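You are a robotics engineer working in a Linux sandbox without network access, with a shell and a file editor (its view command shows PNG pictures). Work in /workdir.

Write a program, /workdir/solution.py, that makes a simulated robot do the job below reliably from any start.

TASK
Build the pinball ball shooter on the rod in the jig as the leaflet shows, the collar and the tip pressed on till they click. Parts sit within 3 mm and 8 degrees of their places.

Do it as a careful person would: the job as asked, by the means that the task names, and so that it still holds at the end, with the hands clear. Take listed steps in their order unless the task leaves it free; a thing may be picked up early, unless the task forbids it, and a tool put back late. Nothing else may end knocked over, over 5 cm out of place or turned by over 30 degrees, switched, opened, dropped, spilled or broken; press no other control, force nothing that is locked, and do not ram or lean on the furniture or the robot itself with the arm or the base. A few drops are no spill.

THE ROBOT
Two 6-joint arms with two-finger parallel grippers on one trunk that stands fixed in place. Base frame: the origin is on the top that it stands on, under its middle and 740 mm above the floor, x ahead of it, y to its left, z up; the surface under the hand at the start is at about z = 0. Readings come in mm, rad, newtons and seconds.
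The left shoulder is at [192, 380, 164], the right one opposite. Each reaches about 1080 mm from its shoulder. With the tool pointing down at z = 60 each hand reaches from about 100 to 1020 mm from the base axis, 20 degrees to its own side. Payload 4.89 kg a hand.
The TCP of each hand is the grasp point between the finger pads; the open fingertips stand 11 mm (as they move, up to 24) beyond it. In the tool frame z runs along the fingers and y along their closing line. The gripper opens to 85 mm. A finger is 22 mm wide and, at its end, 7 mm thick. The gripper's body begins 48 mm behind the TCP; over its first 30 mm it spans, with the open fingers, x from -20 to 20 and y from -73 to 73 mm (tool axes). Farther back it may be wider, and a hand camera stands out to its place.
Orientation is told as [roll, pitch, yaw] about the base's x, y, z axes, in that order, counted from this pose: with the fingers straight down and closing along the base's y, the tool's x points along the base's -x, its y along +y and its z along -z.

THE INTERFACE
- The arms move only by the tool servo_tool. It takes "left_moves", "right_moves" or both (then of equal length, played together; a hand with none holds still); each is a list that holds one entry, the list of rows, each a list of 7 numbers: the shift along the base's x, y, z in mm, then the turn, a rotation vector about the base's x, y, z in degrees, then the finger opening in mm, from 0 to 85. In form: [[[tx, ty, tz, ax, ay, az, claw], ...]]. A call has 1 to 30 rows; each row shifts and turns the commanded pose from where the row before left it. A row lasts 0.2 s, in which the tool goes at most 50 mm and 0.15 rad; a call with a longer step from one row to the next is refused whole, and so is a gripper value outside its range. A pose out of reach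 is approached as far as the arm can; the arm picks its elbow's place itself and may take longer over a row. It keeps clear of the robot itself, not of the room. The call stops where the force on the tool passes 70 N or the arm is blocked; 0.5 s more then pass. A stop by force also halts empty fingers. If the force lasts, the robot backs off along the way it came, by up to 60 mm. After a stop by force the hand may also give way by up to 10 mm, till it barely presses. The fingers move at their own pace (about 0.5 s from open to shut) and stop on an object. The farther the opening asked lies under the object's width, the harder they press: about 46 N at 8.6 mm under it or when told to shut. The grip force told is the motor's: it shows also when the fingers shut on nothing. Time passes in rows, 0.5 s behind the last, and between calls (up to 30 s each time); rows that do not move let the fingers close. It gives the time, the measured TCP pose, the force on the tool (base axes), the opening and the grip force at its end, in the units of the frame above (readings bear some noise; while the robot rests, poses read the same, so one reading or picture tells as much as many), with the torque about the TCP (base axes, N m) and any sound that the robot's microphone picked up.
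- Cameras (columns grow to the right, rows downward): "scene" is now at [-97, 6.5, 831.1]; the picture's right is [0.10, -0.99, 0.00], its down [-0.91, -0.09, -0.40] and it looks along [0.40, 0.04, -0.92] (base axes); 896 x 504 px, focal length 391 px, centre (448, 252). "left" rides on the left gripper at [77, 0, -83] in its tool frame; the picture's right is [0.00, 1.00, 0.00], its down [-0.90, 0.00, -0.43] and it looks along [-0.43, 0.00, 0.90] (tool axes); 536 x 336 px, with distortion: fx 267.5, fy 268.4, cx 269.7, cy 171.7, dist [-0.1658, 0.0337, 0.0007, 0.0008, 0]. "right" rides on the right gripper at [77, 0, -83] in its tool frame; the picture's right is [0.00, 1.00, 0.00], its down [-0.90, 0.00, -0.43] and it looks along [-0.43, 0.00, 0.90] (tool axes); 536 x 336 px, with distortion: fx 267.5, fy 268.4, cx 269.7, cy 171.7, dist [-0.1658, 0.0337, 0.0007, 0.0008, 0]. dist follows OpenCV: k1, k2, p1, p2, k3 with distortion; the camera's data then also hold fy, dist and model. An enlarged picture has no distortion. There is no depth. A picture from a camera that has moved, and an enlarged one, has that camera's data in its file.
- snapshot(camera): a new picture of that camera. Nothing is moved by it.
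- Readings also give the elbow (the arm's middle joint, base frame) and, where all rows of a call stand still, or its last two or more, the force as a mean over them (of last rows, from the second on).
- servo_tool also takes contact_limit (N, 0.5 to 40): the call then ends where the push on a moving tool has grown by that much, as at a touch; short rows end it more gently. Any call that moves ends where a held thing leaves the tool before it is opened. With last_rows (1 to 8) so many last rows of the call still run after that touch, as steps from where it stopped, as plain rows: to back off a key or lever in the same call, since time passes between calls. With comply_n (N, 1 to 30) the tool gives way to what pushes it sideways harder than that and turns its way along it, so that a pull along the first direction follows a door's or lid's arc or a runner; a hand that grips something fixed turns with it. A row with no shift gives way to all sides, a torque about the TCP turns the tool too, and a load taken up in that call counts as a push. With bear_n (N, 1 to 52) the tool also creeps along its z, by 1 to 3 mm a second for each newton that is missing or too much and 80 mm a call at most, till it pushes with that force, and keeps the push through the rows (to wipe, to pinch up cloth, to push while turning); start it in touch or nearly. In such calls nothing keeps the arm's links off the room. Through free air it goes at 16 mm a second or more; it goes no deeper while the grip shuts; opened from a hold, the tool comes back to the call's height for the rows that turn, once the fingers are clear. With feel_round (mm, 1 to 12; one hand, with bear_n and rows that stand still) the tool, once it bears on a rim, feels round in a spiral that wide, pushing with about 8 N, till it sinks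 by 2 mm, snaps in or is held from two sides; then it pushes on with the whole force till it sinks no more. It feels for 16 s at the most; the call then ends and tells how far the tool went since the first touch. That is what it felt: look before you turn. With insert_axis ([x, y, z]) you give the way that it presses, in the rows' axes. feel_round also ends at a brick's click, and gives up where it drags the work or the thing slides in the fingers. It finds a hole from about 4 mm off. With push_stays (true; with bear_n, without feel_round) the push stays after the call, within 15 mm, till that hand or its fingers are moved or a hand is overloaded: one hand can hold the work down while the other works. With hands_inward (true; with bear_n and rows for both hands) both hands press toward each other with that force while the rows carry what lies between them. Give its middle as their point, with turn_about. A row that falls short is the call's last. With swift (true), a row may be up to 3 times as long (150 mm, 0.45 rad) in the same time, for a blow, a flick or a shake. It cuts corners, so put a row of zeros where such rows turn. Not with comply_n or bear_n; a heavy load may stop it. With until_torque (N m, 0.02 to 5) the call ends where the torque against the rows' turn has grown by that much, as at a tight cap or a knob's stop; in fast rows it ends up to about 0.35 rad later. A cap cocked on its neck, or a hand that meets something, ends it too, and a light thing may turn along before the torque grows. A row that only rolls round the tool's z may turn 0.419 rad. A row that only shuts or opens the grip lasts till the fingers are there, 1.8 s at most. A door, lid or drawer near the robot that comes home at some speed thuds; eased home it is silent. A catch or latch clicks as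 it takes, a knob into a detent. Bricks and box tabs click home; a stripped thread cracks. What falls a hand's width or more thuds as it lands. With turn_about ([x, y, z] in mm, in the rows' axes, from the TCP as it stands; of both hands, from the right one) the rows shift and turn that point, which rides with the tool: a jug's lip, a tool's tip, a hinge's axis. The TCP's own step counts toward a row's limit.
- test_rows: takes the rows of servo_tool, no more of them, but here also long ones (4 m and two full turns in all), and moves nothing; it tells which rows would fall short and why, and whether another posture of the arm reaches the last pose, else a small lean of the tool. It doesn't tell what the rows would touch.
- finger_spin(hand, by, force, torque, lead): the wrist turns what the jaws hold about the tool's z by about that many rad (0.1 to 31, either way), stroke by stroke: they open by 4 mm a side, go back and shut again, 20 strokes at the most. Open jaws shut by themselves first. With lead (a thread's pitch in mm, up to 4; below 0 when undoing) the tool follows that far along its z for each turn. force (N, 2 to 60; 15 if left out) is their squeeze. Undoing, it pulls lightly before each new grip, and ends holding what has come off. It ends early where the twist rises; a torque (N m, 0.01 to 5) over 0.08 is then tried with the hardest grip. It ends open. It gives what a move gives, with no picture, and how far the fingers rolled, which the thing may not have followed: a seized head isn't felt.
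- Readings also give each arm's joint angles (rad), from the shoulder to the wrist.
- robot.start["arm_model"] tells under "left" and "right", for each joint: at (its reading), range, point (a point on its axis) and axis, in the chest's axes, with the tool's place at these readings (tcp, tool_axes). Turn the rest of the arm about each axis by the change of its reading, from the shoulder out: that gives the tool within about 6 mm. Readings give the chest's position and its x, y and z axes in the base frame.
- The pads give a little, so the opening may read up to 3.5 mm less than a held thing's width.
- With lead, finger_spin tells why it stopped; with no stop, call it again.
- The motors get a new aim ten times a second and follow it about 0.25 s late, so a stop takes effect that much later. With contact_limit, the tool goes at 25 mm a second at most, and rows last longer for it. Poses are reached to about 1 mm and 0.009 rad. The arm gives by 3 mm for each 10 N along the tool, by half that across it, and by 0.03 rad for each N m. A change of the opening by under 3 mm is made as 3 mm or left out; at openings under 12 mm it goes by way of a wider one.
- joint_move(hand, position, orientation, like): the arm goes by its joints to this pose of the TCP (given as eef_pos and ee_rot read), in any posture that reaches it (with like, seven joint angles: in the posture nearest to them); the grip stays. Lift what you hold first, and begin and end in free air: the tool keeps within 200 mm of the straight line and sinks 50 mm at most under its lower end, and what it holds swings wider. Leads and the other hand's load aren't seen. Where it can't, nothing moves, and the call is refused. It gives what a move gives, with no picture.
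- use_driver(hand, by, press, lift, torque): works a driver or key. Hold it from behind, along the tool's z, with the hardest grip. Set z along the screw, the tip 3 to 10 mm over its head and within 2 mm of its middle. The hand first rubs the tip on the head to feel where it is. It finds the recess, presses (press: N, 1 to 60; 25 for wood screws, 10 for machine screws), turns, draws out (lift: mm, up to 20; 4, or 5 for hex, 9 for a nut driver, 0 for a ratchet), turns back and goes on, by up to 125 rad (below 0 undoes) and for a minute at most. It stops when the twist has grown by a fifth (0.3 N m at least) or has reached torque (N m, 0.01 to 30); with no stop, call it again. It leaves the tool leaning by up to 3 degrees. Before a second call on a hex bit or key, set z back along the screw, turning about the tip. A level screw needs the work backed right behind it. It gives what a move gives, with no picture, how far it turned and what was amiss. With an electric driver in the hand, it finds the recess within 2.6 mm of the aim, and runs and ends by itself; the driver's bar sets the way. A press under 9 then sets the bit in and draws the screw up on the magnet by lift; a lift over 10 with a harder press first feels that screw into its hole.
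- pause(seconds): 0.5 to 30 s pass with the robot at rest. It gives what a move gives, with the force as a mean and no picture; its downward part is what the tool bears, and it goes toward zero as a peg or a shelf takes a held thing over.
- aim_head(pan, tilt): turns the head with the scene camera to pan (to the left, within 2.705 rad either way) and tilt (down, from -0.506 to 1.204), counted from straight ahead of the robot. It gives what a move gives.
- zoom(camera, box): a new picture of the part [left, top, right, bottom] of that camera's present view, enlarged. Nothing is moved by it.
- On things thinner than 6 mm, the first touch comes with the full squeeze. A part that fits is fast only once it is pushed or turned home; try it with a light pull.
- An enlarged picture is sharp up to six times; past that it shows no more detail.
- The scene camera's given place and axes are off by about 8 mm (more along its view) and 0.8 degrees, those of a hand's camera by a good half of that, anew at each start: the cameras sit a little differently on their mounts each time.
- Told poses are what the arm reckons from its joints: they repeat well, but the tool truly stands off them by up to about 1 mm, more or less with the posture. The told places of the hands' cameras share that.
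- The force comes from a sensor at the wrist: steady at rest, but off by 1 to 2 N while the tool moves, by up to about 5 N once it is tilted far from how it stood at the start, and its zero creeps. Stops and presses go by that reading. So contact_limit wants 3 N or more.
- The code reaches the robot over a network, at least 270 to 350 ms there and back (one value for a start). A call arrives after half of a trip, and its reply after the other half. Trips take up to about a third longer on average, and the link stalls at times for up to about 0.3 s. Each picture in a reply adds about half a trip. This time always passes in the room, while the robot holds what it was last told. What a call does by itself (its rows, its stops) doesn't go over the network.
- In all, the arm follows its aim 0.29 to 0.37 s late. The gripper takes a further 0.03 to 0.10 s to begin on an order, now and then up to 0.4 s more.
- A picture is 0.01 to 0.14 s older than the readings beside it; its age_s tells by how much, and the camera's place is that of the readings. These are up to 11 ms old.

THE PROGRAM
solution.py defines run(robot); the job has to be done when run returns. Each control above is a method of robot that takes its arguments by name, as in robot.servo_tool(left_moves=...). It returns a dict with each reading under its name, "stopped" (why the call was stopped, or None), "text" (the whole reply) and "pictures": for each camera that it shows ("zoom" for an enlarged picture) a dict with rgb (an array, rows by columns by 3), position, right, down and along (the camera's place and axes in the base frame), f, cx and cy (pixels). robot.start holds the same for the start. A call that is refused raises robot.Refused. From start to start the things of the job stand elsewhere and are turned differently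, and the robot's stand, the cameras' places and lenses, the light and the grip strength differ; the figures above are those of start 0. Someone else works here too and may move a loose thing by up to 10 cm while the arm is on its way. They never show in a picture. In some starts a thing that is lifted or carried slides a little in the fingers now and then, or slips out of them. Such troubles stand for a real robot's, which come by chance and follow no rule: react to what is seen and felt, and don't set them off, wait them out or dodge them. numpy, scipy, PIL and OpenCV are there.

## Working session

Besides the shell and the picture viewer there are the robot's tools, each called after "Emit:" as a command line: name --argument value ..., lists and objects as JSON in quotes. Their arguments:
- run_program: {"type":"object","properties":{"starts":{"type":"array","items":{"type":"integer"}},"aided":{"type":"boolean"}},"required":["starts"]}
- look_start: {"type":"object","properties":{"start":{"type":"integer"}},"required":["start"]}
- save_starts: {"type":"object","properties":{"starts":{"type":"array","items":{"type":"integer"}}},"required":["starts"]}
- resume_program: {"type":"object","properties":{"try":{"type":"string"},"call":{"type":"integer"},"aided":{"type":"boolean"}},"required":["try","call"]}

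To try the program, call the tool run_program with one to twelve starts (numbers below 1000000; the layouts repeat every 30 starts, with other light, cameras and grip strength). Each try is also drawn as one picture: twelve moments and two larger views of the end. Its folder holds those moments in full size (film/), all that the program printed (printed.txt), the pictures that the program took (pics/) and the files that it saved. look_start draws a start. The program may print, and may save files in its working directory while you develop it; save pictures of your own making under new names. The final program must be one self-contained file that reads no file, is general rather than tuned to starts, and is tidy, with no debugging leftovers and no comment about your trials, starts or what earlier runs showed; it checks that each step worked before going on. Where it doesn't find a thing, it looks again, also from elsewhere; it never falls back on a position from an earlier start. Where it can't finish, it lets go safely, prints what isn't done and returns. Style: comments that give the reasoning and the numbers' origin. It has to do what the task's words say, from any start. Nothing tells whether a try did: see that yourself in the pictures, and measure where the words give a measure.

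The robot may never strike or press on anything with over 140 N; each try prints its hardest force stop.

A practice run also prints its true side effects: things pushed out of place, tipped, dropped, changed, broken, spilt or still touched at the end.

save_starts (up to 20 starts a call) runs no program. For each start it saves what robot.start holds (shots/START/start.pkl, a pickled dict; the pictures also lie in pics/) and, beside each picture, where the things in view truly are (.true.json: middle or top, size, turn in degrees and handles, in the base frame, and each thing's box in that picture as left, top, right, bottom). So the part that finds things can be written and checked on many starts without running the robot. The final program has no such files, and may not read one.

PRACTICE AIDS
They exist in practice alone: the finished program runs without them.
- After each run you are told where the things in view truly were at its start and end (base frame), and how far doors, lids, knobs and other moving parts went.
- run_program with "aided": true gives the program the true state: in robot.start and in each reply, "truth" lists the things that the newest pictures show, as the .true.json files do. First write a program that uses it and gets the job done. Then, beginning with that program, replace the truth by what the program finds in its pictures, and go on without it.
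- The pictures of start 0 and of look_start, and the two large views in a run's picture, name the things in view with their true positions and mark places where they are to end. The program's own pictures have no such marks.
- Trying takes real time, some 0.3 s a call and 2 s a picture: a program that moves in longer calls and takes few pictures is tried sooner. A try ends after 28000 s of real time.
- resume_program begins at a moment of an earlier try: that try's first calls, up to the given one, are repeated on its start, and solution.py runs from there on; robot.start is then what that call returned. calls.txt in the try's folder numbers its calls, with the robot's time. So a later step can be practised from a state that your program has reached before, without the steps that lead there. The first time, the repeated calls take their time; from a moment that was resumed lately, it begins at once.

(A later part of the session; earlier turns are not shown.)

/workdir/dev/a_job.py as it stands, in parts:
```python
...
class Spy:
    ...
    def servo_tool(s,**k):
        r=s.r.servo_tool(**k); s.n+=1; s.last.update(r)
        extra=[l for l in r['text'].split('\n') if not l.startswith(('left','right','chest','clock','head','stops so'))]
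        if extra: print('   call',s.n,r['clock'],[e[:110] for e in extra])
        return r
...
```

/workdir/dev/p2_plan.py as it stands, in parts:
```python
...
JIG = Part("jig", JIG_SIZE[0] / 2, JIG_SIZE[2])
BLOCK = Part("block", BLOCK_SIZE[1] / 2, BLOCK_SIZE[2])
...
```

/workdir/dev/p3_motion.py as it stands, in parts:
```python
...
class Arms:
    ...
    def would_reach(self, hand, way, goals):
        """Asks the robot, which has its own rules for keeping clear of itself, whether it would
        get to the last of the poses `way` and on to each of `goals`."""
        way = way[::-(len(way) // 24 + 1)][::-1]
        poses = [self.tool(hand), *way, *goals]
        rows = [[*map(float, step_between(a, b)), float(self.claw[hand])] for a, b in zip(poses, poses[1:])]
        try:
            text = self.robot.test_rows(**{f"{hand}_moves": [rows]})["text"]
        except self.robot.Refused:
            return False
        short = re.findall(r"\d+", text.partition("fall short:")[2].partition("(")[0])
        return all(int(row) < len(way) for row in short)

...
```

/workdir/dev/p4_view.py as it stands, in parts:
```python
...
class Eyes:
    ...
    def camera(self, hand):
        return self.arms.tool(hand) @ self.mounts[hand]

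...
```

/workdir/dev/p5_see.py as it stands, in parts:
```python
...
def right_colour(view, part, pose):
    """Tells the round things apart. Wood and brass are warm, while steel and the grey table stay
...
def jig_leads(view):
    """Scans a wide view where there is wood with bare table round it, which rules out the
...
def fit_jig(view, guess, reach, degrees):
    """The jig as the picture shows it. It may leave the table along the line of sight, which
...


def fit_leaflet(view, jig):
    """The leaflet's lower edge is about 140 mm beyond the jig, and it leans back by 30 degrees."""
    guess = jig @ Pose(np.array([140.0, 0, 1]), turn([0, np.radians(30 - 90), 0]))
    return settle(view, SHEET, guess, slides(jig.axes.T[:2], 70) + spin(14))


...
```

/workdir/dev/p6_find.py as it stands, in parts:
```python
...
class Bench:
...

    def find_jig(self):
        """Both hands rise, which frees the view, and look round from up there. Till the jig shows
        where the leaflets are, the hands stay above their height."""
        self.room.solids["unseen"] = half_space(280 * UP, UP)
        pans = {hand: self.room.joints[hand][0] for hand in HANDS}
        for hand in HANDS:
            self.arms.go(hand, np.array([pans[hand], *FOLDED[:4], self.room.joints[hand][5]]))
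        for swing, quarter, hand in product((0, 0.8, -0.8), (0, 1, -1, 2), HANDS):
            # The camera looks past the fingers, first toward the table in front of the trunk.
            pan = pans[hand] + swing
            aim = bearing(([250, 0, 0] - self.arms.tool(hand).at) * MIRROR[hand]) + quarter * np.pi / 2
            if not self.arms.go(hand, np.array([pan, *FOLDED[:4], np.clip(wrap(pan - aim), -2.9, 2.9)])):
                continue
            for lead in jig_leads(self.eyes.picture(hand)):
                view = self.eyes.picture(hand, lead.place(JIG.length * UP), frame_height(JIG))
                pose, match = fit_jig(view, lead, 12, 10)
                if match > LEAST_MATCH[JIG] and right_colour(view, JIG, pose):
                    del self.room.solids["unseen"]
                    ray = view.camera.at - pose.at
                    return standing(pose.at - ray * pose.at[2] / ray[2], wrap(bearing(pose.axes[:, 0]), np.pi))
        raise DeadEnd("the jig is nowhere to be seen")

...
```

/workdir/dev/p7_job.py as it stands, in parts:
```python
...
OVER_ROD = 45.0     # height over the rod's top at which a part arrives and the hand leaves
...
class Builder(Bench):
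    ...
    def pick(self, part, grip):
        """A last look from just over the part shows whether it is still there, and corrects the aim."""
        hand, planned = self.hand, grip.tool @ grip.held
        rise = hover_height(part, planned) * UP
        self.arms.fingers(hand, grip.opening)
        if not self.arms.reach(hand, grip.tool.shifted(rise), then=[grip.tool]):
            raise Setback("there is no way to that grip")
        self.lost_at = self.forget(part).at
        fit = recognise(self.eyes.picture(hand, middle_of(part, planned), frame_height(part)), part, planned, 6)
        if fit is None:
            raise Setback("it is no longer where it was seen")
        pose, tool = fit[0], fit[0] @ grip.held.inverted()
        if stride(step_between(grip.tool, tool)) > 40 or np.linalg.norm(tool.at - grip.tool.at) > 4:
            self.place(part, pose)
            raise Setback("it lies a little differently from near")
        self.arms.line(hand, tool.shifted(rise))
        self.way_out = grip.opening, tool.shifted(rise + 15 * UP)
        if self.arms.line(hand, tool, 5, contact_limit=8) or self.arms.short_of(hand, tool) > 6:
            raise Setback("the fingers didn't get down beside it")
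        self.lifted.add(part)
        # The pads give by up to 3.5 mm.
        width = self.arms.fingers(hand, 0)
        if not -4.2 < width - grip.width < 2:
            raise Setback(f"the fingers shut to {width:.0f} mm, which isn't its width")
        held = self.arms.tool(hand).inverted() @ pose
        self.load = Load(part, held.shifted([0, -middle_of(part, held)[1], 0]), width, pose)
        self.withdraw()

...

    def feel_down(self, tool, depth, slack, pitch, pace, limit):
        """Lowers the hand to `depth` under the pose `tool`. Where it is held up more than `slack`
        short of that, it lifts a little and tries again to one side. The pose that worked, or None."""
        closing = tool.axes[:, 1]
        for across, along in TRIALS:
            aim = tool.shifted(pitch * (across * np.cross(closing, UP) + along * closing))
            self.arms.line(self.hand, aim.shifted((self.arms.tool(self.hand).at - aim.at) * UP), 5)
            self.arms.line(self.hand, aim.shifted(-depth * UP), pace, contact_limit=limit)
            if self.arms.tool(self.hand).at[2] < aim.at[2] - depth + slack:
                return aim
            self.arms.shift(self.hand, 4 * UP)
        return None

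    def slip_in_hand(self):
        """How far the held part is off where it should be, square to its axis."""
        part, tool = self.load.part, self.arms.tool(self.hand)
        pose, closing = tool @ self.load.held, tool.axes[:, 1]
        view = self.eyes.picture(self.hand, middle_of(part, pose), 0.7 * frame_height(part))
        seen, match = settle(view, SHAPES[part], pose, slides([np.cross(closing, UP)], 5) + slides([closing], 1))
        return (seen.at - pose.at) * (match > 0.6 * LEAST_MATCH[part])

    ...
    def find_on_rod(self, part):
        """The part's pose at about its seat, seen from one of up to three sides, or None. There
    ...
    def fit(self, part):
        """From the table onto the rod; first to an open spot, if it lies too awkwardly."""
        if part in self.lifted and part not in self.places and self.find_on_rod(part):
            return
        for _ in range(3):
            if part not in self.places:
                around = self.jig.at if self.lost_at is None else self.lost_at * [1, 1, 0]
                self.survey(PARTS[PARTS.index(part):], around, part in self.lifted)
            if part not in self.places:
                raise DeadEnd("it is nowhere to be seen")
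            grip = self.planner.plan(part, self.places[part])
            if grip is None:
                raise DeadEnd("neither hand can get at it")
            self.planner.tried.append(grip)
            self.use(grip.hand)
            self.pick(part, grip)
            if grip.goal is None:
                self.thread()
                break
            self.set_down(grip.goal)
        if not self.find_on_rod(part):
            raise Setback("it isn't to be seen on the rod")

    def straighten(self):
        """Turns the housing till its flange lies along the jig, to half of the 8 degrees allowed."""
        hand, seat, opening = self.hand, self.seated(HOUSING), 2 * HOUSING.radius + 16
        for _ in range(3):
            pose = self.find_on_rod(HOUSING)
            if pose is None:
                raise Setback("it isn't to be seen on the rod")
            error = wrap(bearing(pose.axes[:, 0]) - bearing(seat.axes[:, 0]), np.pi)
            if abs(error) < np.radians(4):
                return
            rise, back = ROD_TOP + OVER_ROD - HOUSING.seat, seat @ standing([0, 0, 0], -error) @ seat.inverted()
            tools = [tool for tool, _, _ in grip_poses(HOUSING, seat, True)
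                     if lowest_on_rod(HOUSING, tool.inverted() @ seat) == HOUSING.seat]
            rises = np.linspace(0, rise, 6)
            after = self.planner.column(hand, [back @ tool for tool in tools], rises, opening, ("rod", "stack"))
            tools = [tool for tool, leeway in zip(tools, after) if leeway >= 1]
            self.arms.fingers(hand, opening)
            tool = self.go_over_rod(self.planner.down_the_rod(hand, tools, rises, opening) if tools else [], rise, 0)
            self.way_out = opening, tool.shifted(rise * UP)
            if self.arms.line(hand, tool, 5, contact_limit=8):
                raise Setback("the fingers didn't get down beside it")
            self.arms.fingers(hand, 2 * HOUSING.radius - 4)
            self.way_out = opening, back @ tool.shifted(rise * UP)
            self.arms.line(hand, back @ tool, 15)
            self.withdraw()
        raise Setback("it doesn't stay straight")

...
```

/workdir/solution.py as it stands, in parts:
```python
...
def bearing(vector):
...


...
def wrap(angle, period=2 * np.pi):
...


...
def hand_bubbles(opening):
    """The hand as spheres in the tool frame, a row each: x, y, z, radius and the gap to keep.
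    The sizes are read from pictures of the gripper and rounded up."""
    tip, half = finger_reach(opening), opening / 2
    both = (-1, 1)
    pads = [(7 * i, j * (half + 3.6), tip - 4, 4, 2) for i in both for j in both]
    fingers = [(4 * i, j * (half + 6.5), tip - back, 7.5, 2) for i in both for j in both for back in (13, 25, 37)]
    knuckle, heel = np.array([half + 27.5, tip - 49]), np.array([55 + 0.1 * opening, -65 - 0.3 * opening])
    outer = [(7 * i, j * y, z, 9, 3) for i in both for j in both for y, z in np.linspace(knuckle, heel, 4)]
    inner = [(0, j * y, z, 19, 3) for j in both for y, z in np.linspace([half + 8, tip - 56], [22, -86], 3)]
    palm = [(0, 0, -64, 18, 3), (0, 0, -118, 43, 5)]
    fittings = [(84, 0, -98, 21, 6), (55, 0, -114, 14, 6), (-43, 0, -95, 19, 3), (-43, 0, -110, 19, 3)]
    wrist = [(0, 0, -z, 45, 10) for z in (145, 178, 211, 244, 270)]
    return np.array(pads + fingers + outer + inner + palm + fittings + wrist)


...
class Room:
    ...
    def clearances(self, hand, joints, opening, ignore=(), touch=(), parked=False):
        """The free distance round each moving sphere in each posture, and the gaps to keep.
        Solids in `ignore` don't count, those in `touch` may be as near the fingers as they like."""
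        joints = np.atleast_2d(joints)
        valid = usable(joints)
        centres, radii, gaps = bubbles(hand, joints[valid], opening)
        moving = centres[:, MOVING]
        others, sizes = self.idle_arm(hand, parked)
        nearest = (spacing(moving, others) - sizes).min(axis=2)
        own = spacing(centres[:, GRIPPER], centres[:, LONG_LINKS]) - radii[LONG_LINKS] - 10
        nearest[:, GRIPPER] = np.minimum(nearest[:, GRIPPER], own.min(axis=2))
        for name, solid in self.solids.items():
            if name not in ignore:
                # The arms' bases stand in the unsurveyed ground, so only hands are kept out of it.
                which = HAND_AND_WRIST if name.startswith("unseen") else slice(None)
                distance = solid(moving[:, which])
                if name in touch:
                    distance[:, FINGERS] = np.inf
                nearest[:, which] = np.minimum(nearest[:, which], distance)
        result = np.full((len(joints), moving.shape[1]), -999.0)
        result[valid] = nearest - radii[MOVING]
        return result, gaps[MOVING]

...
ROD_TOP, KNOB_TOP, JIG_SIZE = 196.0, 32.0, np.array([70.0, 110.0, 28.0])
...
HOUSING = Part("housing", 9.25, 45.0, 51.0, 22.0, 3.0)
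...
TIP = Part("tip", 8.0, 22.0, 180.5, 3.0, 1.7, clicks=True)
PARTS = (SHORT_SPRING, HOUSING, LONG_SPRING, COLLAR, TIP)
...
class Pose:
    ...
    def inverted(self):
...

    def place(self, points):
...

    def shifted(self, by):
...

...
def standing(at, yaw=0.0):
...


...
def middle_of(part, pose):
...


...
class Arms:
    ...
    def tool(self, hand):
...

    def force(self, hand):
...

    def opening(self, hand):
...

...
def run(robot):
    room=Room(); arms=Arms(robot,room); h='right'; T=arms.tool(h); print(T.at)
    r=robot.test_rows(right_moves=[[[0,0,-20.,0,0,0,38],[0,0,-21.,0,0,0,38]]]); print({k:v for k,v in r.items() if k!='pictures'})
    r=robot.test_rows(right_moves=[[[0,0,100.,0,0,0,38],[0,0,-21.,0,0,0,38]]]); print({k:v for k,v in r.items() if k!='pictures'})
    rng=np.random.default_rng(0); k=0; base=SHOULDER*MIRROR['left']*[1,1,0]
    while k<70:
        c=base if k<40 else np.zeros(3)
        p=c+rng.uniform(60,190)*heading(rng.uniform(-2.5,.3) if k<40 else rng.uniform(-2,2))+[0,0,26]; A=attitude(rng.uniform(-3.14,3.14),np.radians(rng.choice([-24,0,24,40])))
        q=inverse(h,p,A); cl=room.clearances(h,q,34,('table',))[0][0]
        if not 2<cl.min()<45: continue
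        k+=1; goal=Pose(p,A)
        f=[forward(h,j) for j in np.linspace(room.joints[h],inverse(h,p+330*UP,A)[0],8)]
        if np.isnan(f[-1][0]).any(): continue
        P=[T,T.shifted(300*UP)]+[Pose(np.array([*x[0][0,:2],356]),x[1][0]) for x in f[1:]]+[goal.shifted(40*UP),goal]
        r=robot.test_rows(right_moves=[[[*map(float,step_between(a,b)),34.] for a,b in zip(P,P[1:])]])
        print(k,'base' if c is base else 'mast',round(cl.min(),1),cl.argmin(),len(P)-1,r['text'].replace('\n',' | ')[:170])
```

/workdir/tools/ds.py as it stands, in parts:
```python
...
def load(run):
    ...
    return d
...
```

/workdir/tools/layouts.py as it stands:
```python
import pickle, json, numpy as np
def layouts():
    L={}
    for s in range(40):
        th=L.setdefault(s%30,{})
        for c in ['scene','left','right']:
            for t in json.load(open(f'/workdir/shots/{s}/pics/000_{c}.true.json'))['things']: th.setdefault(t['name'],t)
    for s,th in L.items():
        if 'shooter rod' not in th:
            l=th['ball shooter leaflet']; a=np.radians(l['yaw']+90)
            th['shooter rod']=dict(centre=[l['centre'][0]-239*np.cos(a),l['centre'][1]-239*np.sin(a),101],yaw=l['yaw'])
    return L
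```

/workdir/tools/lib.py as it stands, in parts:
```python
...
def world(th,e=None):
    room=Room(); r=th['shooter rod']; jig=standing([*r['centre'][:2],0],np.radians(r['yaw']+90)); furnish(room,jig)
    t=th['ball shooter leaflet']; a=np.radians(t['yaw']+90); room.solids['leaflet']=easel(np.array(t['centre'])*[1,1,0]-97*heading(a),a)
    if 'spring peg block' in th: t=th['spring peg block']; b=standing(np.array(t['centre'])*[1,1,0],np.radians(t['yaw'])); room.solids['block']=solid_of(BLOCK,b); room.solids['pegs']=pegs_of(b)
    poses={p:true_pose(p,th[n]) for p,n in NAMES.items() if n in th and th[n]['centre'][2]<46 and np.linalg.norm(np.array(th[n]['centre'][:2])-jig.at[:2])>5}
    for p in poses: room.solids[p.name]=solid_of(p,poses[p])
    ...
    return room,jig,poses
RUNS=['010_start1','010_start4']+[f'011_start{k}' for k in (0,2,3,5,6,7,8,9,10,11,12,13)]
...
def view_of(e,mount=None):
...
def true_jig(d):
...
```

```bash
            self.arms.line(hand, back @ tool, 15)
            self.withdraw()
        raise Setback("it doesn't stay straight")

    def press(self, part):
        """Straight down with both fingertips: astride the rod on the collar, shut on the tip. A
        push fit takes up to 45 N, so the push grows to 52 N, by the 10 N that 3 mm of give make."""
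        hand, (wide, narrow) = self.hand, (20, 11) if part is COLLAR else (0, 0)
        at = self.jig.place((part.seat + part.length + finger_reach(narrow)) * UP)
        tools = [Pose(at, attitude(azimuth, 0)) for azimuth in AZIMUTHS]
        self.arms.fingers(hand, wide)
        tool = self.go_over_rod(self.planner.down_the_rod(hand, tools, (60, 0), 20), 60, 0)
        self.way_out = wide, tool.shifted(60 * UP)
        self.arms.line(hand, tool.shifted(12 * UP), 8)
        self.arms.fingers(hand, narrow)
        unloaded = self.arms.force(hand)[2]
        if not self.arms.line(hand, tool.shifted(-6 * UP), 2, contact_limit=4):
            raise Setback("the fingertips didn't meet it")
        for _ in range(10):
            push, clicked = self.arms.force(hand)[2] - unloaded, self.arms.clicks > self.clicks_before
            if push > (20 if clicked else 52):
                break
            self.arms.play(hand, [np.r_[-1.5 * UP, 0, 0, 0]] * 2)
        self.arms.shift(hand, 10 * UP)
        self.withdraw()
        if self.arms.clicks == self.clicks_before:
            raise Setback("it didn't click")
        pose = self.find_on_rod(part)
        if pose is None or pose.at[2] > part.seat + 3:
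            raise Setback("it isn't to be seen at its seat")

    def stand_clear(self):
        if self.planner:
            self.park(self.hand)

    def persist(self, name, step, *arguments):
        """Tries a step till it has worked, or can't. Whether it has."""
        for _ in range(8):
            try:
                self.recover()
                step(*arguments)
                return True
            except Setback as setback:
                print(f"To {name}: {setback}; trying again.")
            except DeadEnd as dead_end:
                print(f"Can't {name}: {dead_end}.")
                break
        return False


def run(robot):
    builder = Builder(robot)
    steps = [("find the jig", builder.take_stock),
             ("fit the short spring", builder.fit, SHORT_SPRING),
             ("fit the housing", builder.fit, HOUSING),
             ("set the housing straight", builder.straighten),
             ("fit the long spring", builder.fit, LONG_SPRING),
             ("fit the collar", builder.fit, COLLAR),
             ("press the collar on", builder.press, COLLAR),
             ("keep the housing straight", builder.straighten),
             ("fit the tip", builder.fit, TIP),
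             ("press the tip on", builder.press, TIP)]
    while steps and builder.persist(*steps[0]):
        del steps[0]
    clear = builder.persist("stand clear", builder.stand_clear)
    undone = [step[0] for step in steps] + ["stand clear"] * (not clear)
    print("Not done: " + ", ".join(undone) + "." if undone else "The shooter is built.")
EOF
python - <<'EOF'
import re
p='dev/p3_motion.py'; s=open(p).read()
s=s.replace('''    """A step went wrong in a way that a fresh look and another try may mend."""
''','''    """A step went wrong in a way that a fresh look and another try may mend."""


class DeadEnd(Exception):
    """A step can't be done, however often it is tried."""
''')
open(p,'w').write(s)
p='dev/p4_view.py'; s=open(p).read()
i=s.index('    def look(')
s=s[:i]+'''    def face(self, hand, point, distance, slants, ray, ignore, unlike):
        """Goes to the best viewpoint in reach, if there is one, and opens the fingers out of the view."""
        for posture in self.viewpoints(hand, point, distance, slants, ray, ignore, unlike)[:6]:
            if self.arms.go(hand, posture):
                self.arms.fingers(hand, 85)
                return True
        return False

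    def look(self, hand, point, height, distance, slants, ignore=(), unlike=()):
        """A picture of the point from a viewpoint of that kind, or None if there is none."""
        if self.face(hand, point, distance, slants, SURVEY_RAY, ignore, unlike):
            return self.picture(hand, point, height)
        return None
'''
open(p,'w').write(s)
p='dev/p2_plan.py'; s=open(p).read()
s=s.replace('''        self.spoilt = []                    # grips that failed on the part where it rests now''','''        self.tried = []                     # grips chosen so far; if the part is still there, one has failed''')
s=s.replace('''        result = []
        for hand, width in product(HANDS, {c[1] for c in candidates}):
            rest = [c for c in candidates if c[1] == width]
            spoilt = [grip.tool.axes for grip in self.spoilt if grip.hand == hand and to_rod == (grip.goal is None)]''','''        failed = [grip for grip in self.tried if to_rod == (grip.goal is None)
                  and np.linalg.norm(middle_of(part, grip.tool @ grip.held) - middle_of(part, pose)) < 4]
        result = []
        for hand, width in product(HANDS, {c[1] for c in candidates}):
            rest = [c for c in candidates if c[1] == width]
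            spoilt = [grip.tool.axes for grip in failed if grip.hand == hand]''')
open(p,'w').write(s)
EOF
python -c "
exec(open('tools/lib.py').read())
print('ok')"; grep -h "heard" runs/011_start0/*.txt | head; ls runs/011_start0; sed -n 1,60p runs/011_start0/printed.txt | cut -c1-220
```

```text
ok
   call 123 260.4 ['heard: snap']
   call 161 340.1 ['heard: snap']
calls.txt
data.pkl
film
film.png
pics
printed.txt
solution.py
[5 t=10.6] parks {'right': array([ 1. , -0.1,  0.5,  0.3,  1.6,  0. ]), 'left': array([-1.3, -0.2,  0.5,  0.4,  1.6, -1.3])}
[19 t=43.2] calib az [-120.5  150.3  -30.1]
[36 t=70.6] tiles 6 unseen 0.1
[36 t=70.6] short spring {'name': 'short barrel spring', 'centre': [235.0, 381.0, 10.0], 'size': [18.0, 18.0, 19.0], 'yaw': -39.0, 'tilt': 0, 'foot_top_z': [0.0, 19.0]}
[36 t=70.6] plan left 40 34.0 0.4 None 0.2
[46 t=94.0] calib az [ 120.4 -149.6  -60.5]
[51 t=109.9] grip 17.2 [ 0.  -0.3 -0.1 -0.2 -0.1  0.2]
[53 t=111.7] lifted short spring off [-0.3  0.1 -0.1] tool [ 0.1 -0.2  0.2] tilt 0 yaw -40.0 -39 op 17.2 F [ 0.2 -0.9  1. ] 
[56 t=119.8] atrod short spring off [-0.1  0.1 -0.3] tool [-0.1 -0.1  0.2] tilt 0 yaw -113.0 -113 op 17.2 F [ 1.1 -1.4  1.7] 
[58 t=124.7] entered 0 [-0.3 -0.4 -5.6] [ 1.2 -1.3  1.4]
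[59 t=131.0] sunk to 67.7 False [ 1.9 -1.4  1.5] [  -0.3   -0.5 -128.3    0.     0.2   -0.2]
[60 t=131.0] seated short spring off [-0.7 -0.5 -0.2] tool [-0.8 -0.2 -0.4] tilt 0 yaw -113.0 -113 op 17.2 F [ 1.9 -1.4  1.5] 
[64 t=137.8] on rod True {'name': 'short barrel spring', 'centre': [233.0, 74.0, 42.0], 'size': [18.0, 18.0, 19.0], 'yaw': -122.0, 'tilt': 0, 'foot_top_z': [32.0, 51.0]}
[64 t=137.8] housing {'name': 'shooter housing', 'centre': [221.0, -133.0, 23.0], 'size': [56.0, 44.0, 45.0], 'yaw': -95.0, 'tilt': 0, 'foot_top_z': [0.0, 45.0]}
[64 t=137.8] plan left 40 34.5 0.1 None 0.2
[68 t=145.9] grip 18.7 [ 0.   0.4  0.1 -0.1  0.  -0.2]
[70 t=147.9] lifted housing off [-0.   0.  -0.3] tool [-0.2 -0.   0.2] tilt 0 yaw -96.0 -95 op 18.7 F [ 0.6 -1.8 -0.2] 
[73 t=154.0] atrod housing off [ 0.3 -0.   0. ] tool [-0.1  0.2 -0.1] tilt 0 yaw -78.0 -78 op 18.7 F [ 0.  -0.7  0.9] 
[75 t=159.1] entered 0 [ 0.7  0.1 -6. ] [ 0.3 -1.4  0.2]
   call 76 166.1 ['stopped in row 30 (left hand): the force on the tool changed by as much as was asked; the commanded pose now l']
[76 t=166.1] sunk to 50.9 True [-0.1 -0.7  2.9] [   0.5    0.2 -145.1    0.1   -0.2    0. ]
[77 t=166.1] seated housing off [-0.6 -0.2  0.6] tool [ 0.3 -0.6 -0.5] tilt 0 yaw -78.0 -78 op 18.7 F [-0.1 -0.7  2.9] 
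[81 t=173.1] on rod True {'name': 'shooter housing', 'centre': [232.0, 74.0, 74.0], 'size': [56.0, 44.0, 45.0], 'yaw': -78.0, 'tilt': 0, 'foot_top_z': [51.0, 96.0]}
[81 t=173.1] long spring {'name': 'long shooter spring', 'centre': [107.0, 254.0, 44.0], 'size': [14.0, 14.0, 67.0], 'yaw': -69.0, 'tilt': 0, 'foot_top_z': [10.0, 77.0]}
[81 t=173.1] plan left 40 30.0 0.2 None 0.1
[85 t=183.8] grip 14.0 [ 0.5  0.1 -0.3 -0.1  0.1  0.1]
[87 t=185.8] lifted long spring off [-0.1 -0.5 -0.2] tool [-0.5 -0.2 -0.1] tilt 0 yaw -68.0 -69 op 14.0 F [ 0.8 -1.5  0.8] 
[90 t=191.6] atrod long spring off [ 0.  -1.   0.2] tool [-0.6  0.4 -0.8] tilt 0 yaw -97.0 -98 op 14.0 F [ 1.2 -1.5  1.9] 
[92 t=196.7] entered 0 [-0.  -0.1 -6.2] [ 1.2 -1.8  1.7]
   call 93 201.9 ['stopped in row 21 (left hand): the force on the tool changed by as much as was asked; the commanded pose now l']
[93 t=201.9] sunk to 96.1 True [ 1.  -1.2  3. ] [  0.3  -0.2 -99.9   0.1  -0.   -0.2]
[94 t=201.9] seated long spring off [-0.3 -0.9  0.4] tool [-0.4  0.  -0.9] tilt 0 yaw -97.0 -98 op 14.0 F [ 1.  -1.2  3. ] 
[98 t=208.5] on rod True {'name': 'long shooter spring', 'centre': [232.0, 73.0, 130.0], 'size': [14.0, 14.0, 67.0], 'yaw': -97.0, 'tilt': 0, 'foot_top_z': [96.0, 163.0]}
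[98 t=208.5] collar {'name': 'brass shooter collar', 'centre': [189.0, 359.0, 5.0], 'size': [18.0, 18.0, 10.0], 'yaw': 2.0, 'tilt': 0, 'foot_top_z': [0.0, 10.0]}
[98 t=208.5] plan left 40 34.0 0.3 None 0.1
[102 t=219.2] grip 17.6 [ 0.   0.2 -0.7 -0.   0.3  0.1]
[104 t=221.2] lifted collar off [-0.5 -0.2 -0.5] tool [-0.3 -0.5  0.4] tilt 0 yaw 2.0 2 op 17.6 F [ 0.  -0.6  0.7] 
[107 t=228.8] atrod collar off [ 0.2 -0.   0.3] tool [ 0.2  0.1 -0.1] tilt 0 yaw -60.0 -60 op 17.6 F [ 0.9 -1.1  1.3] 
[109 t=233.8] entered 0 [-0.1 -0.1 -6.3] [ 1.6 -1.3  1.4]
   call 110 236.1 ['stopped in row 7 (left hand): the force on the tool changed by as much as was asked; the commanded pose now li']
[110 t=236.1] sunk to 165.5 True [ 0.5 -1.   2.6] [  0.1  -0.1 -30.5   0.   -0.2  -0.1]
[111 t=236.1] seated collar off [-0.2  0.1 -0.5] tool [-0.4 -0.2  0.4] tilt 0 yaw -60.0 -60 op 17.6 F [ 0.5 -1.   2.6] 
[115 t=242.1] on rod True {'name': 'brass shooter collar', 'centre': [232.0, 74.0, 170.0], 'size': [18.0, 18.0, 10.0], 'yaw': -59.0, 'tilt': 0, 'foot_top_z': [165.0, 175.0]}
[117 t=249.4] press opening 11.3
   call 118 253.3 ['stopped in row 15 (left hand): the force on the tool changed by as much as was asked; the commanded pose now l']
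[118 t=253.3] press 175.5 [ 0.1 -0.2  0.9] 11.3 0
[119 t=254.7] press 175.4 [-0.2  0.2  7.4] 11.3 0
[120 t=256.1] press 174.9 [-0.4  0.4 15. ] 11.3 0
[121 t=257.6] press 174.8 [-0.4  0.4 22.3] 11.3 0
[122 t=259.0] press 174.7 [-0.6  1.  27.3] 11.3 0
   call 123 260.4 ['heard: snap']
[123 t=260.4] press 173.9 [-1.   1.6 32.3] 11.7 1
[126 t=264.2] on rod True {'name': 'brass shooter collar', 'centre': [232.0, 74.0, 169.0], 'size': [18.0, 18.0, 10.0], 'yaw': -59.0, 'tilt': 0, 'foot_top_z': [164.0, 174.0]}
[126 t=264.2] tip {'name': 'white shooter tip', 'centre': [202.0, -6.0, 8.0], 'size': [16.0, 16.0, 22.0], 'yaw': 146.0, 'tilt': 90, 'foot_top_z': [0.0, 16.0]}
[126 t=264.2] plan left 0 38.0 0.8 [ 196.1 -105.3    8. ] 0.1
[130 t=276.9] grip 18.7 [-0.5 -0.3  0.4 -0.  -0.1 -0. ]
[132 t=278.8] lifted tip off [ 8.5 -6.7  0.2] tool [  0.8 -10.8  -0.2] tilt 90 yaw 149.0 146 op 18.7 F [ 0.8  0.3 -0.1] 
[137 t=291.0] set down [ 196.1 -105.3    8. ] {'name': 'white shooter tip', 'centre': [197.0, -104.0, 8.0], 'size': [16.0, 16.0, 22.0], 'yaw': 56.0, 'tilt': 90, 'foot_top_z': [-1.0, 18.0]}
[137 t=291.0] tip {'name': 'white shooter tip', 'centre': [197.0, -104.0, 8.0], 'size': [16.0, 16.0, 22.0], 'yaw': 56.0, 'tilt': 90, 'foot_top_z': [-1.0, 18.0]}
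[137 t=291.0] plan left 12 32.0 1.0 None 0.0
```

```bash
cd /workdir; python - <<'EOF'
p='dev/p7_job.py'; s=open(p).read()
s=s.replace('''        for _ in range(3):
            pose = self.find_on_rod(HOUSING)''','''        for _ in range(5):
            pose = self.find_on_rod(HOUSING)''')
s=s.replace('''            rise, back = ROD_TOP + OVER_ROD - HOUSING.seat, seat @ standing([0, 0, 0], -error) @ seat.inverted()
''','''            # The TCP goes along a chord, which up to 0.5 rad is as good as the arc round the rod.
            back = seat @ standing([0, 0, 0], np.clip(-error, -0.5, 0.5)) @ seat.inverted()
            rise = ROD_TOP + OVER_ROD - HOUSING.seat
''')
open(p,'w').write(s)
EOF
cat > dev/z_spy.py <<'EOF'


# ---- dev only ----
import pickle, sys, time, traceback
np.set_printoptions(precision=1,suppress=True,linewidth=200)
NAMES=dict(zip((*PARTS,BLOCK,JIG),['short barrel spring','shooter housing','long shooter spring','brass shooter collar','white shooter tip','spring peg block','shooter rod']))
LOG=[]
class Spy:
    def __init__(s,robot):
        s.r=robot; s.start=robot.start; s.Refused=robot.Refused; s.T={t['name']:t for t in robot.start.get('truth',[])}; s.data=[]; s.n=0; s.last=dict(robot.start); s.now={}
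    def test_rows(s,**k):
        r=s.r.test_rows(**k); s.n+=1
        if 'fall short' in r['text']: say('test_rows',r['text'][:200].replace('\n',' '))
        return r
    def servo_tool(s,**k):
        r=s.r.servo_tool(**k); s.n+=1; s.last.update(r)
        extra=[l for l in r['text'].split('\n') if not l.startswith(('left','right','chest','clock','head','stops so')) and 'as was asked' not in l]
        if extra: say('  !',[e[:160] for e in extra])
        return r
    def zoom(s,**k):
        r=s.r.zoom(**k); s.n+=1; s.now={t['name']:t for t in r.get('truth',[])}; s.T.update(s.now)
        p=dict(r['pictures']['zoom']); p['rgb']=cv2.imencode('.png',np.ascontiguousarray(p['rgb']))[1]; h=k['camera']
        f=sys._getframe(2); direct=f.f_code.co_name!='look'
        if not direct: f=f.f_back
        L=f.f_locals; part=L.get('thing') or L.get('part'); tag=f.f_code.co_name
        if tag=='sweep': tag='lead' if direct else 'tile'
        m=B.eyes.mounts[h]
        s.data.append(dict(n=s.n,tag=tag+(' '+part.name if part and tag!='tile' else ''),hand=h,pic=p,truth=dict(s.T),now=list(s.now),mount=(m.at,m.axes),
            poses={a:(b.at,b.axes) for a,b in L.items() if isinstance(b,Pose)},read={a:b for a,b in s.last.items() if a.startswith(('left','right','clock'))}))
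        return r
def say(*a): LOG.append(f"[{S.n} {S.last['clock']:.0f}s] "+' '.join(map(str,a)))
def err(part,pose):
    t=S.T.get(NAMES[part])
    if not t: return ''
    d=middle_of(part,pose)-t['centre']; yaw=np.degrees(bearing(pose.axes[:,0 if pose.upright else 2]))
    return f"err {d}"+(f" dyaw {wrap(yaw-t['yaw'],180 if pose.upright else 360):.0f}" if part in (HOUSING,BLOCK) or not pose.upright else '')+(f" tilt {t['tilt']}" if t['tilt'] not in (0,90) else '')
def hook(owner,name,after):
    get,put=(owner.__getitem__,owner.__setitem__) if isinstance(owner,dict) else (lambda n:getattr(owner,n),lambda n,v:setattr(owner,n,v))
    f=get(name)
    def g(*a,**k):
        r=f(*a,**k); after(r,*a,**k); return r
    put(name,g)
G=globals(); LASTFIT=[]
hook(G,'settle',lambda r,*a,**k:LASTFIT.__setitem__(slice(None),[*LASTFIT[-1:],r]))
hook(G,'recognise',lambda r,v,p,g,reach:say(' ',S.data[-1]['tag'],*((f'{r[1]:.2f}',err(p,r[0]),'' if right_colour(v,p,r[0]) else 'BADCOLOUR') if r else (f'NO {LASTFIT[-1][1]:.2f}',err(p,g))),*([f'both {LASTFIT[0][1]:.2f} {LASTFIT[1][1]:.2f}'] if p is TIP else [])))
hook(G,'adjust',lambda r,seen,m,j:say('adjust',len(seen),'jig',r[1].at[:2],S.T.get('shooter rod',{}).get('centre'),'mount',(m.inverted()@r[0]).at,'miss',r[2]))
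hook(G,'fit_leaflet',lambda r,*a:say(f'leaflet {r[1]:.2f}',a[1].inverted().place(r[0].at)))
hook(Bench,'find_jig',lambda r,b:say('jig',r.at,f'{LASTFIT[-1][1]:.2f}'))
hook(Bench,'survey',lambda r,b,*a:say('surveyed',[p.name for p in b.places],'tiles',sum(e['tag']=='tile' for e in S.data)))
hook(Planner,'plan',lambda g,pl,p,pose:say('PLAN',p.name,pose.at,'upright' if pose.upright else 'lying',g and (g.hand,round(np.degrees(np.arcsin(g.tool.axes[2,0]))),g.width,g.opening,round(g.cost,1),g.goal and g.goal.at)))
hook(Builder,'pick',lambda r,b,p,g:say('  picked',b.load.width,b.arms.opening(b.hand)))
hook(Builder,'slip_in_hand',lambda r,b:say('  slip',r,f'{LASTFIT[-1][1]:.2f}',err(b.load.part,(b.arms.tool(b.hand)@b.load.held).shifted(r))))
hook(Builder,'feel_down',lambda r,b,tool,depth,*a:say('  feel',round(depth),r and (r.at-tool.at)[:2],'at',b.arms.tool(b.hand).at-tool.at,'F',b.arms.force(b.hand)))
hook(Builder,'find_on_rod',lambda r,b,p:say('  on rod',p.name,f'{LASTFIT[-1][1]:.2f}',r and (f'{r.at[2]-p.seat:.1f}',err(p,r),f"{np.degrees(wrap(bearing(r.axes[:,0])-bearing(b.jig.axes[:,1]),np.pi)):.1f}")))
hook(Builder,'press',lambda r,b,p:say('  pressed',p.name,b.arms.clicks))
hook(Eyes,'face',lambda r,e,h,pt,*a:r or say('  no viewpoint',pt,a[0]))
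_run=run; _print=print; _init=Builder.__init__
def __init(s,robot):
    global B; B=s; _init(s,robot)
Builder.__init__=__init
def print(*a): _print(f"[{S.n}]",*a); say('>>>',*a)
def run(robot):
    global S; S=Spy(robot); t0=time.time()
    try: _run(S)
    except Exception: _print(traceback.format_exc()[-1200:])
    say('real',round(time.time()-t0),'cpu',round(time.process_time()))
    open('log.txt','w').write('\n'.join(LOG)+'\n'); pickle.dump(S.data,open('data.pkl','wb'))
EOF
cat > build.sh <<'EOF'
#!/bin/bash
cd /workdir; cat dev/p[0-9]_*.py "$@" > solution.py; python -m py_compile solution.py && wc -l solution.py
EOF
chmod +x build.sh; ./build.sh dev/z_spy.py; python -m pyflakes solution.py 2>/dev/null | head
cat > tools/t_x.py <<'EOF'
exec(open('/workdir/tools/lib.py').read())
# jig finding, block scan at 7.5 and in-hand on the old dataset
for run in RUNS:
    d=load(run); 
    if 'shooter rod' not in d[-1]['truth']: continue
    jig=true_jig(d); e=d[0]; v=view_of(e); t0=time.time(); L=jig_leads(v)
    o=f"{run} {[np.round(l.at-jig.at)[:2].tolist() for l in L]} {time.time()-t0:.1f}s"
    for e in d:
        if e['tag']=='jigfar' and L:
            v=view_of(e); pose,m=fit_jig(v,L[0],12,10); ray=v.camera.at-pose.at
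            o+=f" {m:.2f} {right_colour(v,JIG,pose)} {(pose.at-ray*pose.at[2]/ray[2]-jig.at)[:2]} {np.degrees(wrap(bearing(pose.axes[:,0]),np.pi)-bearing(jig.axes[:,0])):.1f} yaw {np.degrees(bearing(jig.axes[:,0])):.0f}"
    print(o,flush=True)
EOF
python tools/t_x.py
```

```text
1695 solution.py
010_start1 [[-6.0, -9.0], [276.0, 362.0], [120.0, 113.0]] 0.3s 0.87 True [ -5.93 -10.19] -0.1 yaw -33
010_start4 [[6.0, 2.0], [9.0, 216.0]] 0.3s 0.87 True [5.18 0.1 ] 0.7 yaw 11
011_start0 [[1.0, 8.0]] 0.2s 0.88 True [0.91 6.77] -0.2 yaw 12
011_start2 [[9.0, 9.0], [306.0, 393.0]] 0.2s 0.87 True [7.73 7.22] -0.3 yaw -33
011_start5 [[-4.0, -7.0], [-44.0, 492.0], [-64.0, 124.0]] 0.2s 0.88 True [-3.84 -7.68] -0.8 yaw 12
011_start6 [[-1.0, 3.0]] 0.1s 0.87 True [-1.09  1.77] -0.2 yaw 12
011_start7 [[-2.0, 6.0], [-39.0, 503.0]] 0.4s 0.88 True [-3.18  4.99] -0.5 yaw 12
011_start8 [[-7.0, 3.0]] 0.3s 0.87 True [-8.12  1.32] -0.7 yaw 12
011_start9 [[6.0, 7.0], [298.0, 386.0]] 0.3s 0.80 True [5.58 4.82] -0.2 yaw -33
011_start10 [[-7.0, 3.0], [-51.0, 505.0], [-86.0, 217.0]] 0.4s 0.88 True [-6.83  2.02] -0.2 yaw 12
011_start11 [[-9.0, 7.0], [-116.0, 497.0], [-185.0, 117.0]] 0.4s 0.90 True [-9.43  5.45] -0.3 yaw 12
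011_start12 [[-5.0, -3.0]] 0.3s 0.86 True [-5.71 -3.8 ] -0.5 yaw 12
011_start13 [[-6.0, -8.0], [-32.0, 484.0]] 0.4s 0.88 True [-5.83 -8.22] -0.9 yaw 12
```

Emit:
run_program --starts '[14,15]' --aided true

```text
start 14: the program ran to its end; ended at 436 s after 255 calls; force stops 0; side effects: none; picture: runs/013_start14/film.png
truly, at the start (base frame, mm): short barrel spring middle [232.0, 312.0, 10.0], turned -48.0 degrees; shooter housing middle [174.0, -173.0, 23.0], turned 112.0 degrees; long shooter spring middle [47.0, 232.0, 44.0], turned -52.0 degrees; brass shooter collar middle [195.0, 227.0, 5.0], turned -57.0 degrees; white shooter tip middle [109.0, -16.0, 8.0], turned -91.0 degrees; ball shooter leaflet middle [470.0, 116.0, 133.0], turned -78.0 degrees; shooter rod middle [232.0, 74.0, 101.0], turned -78.0 degrees; playfield leaflet middle [345.0, 812.0, 133.0], turned -78.0 degrees
truly, at the end (base frame, mm): shooter housing middle [233.0, 73.0, 74.0], turned 101.0 degrees; long shooter spring middle [233.0, 73.0, 130.0], turned -68.0 degrees; brass shooter collar middle [233.0, 74.0, 169.0], turned -64.0 degrees; white shooter tip middle [233.0, 74.0, 192.0], turned 106.0 degrees
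[192] To fit the tip: the fingers shut to 0 mm, which isn't its width; trying again.
[255] The shooter is built.

start 15: the program ran to its end; ended at 413 s after 241 calls; force stops 0; side effects: none; picture: runs/013_start15/film.png
truly, at the start (base frame, mm): short barrel spring middle [366.0, 367.0, 10.0], turned -9.0 degrees; shooter housing middle [-3.0, 151.0, 23.0], turned 134.0 degrees; long shooter spring middle [267.0, 397.0, 44.0], turned -137.0 degrees; brass shooter collar middle [129.0, 218.0, 5.0], turned -140.0 degrees; white shooter tip middle [65.0, 170.0, 8.0], turned -115.0 degrees; ball shooter leaflet middle [366.0, 7.0, 133.0], turned -123.0 degrees; scrap tray middle [454.0, 547.0, 13.0], turned -123.0 degrees; brass post nut middle [644.0, 725.0, 63.0], turned -123.0 degrees; playfield leaflet middle [768.0, 580.0, 133.0], turned -123.0 degrees; shooter rod middle [166.0, 138.0, 101.0], turned -123.0 degrees
truly, at the end (base frame, mm): short barrel spring middle [167.0, 138.0, 42.0], turned -33.0 degrees; shooter housing middle [166.0, 138.0, 74.0], turned 56.0 degrees; long shooter spring middle [167.0, 138.0, 130.0], turned -99.0 degrees; brass shooter collar middle [166.0, 138.0, 169.0], turned -148.0 degrees; white shooter tip middle [166.0, 138.0, 192.0], turned 176.0 degrees
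[241] The shooter is built.
```

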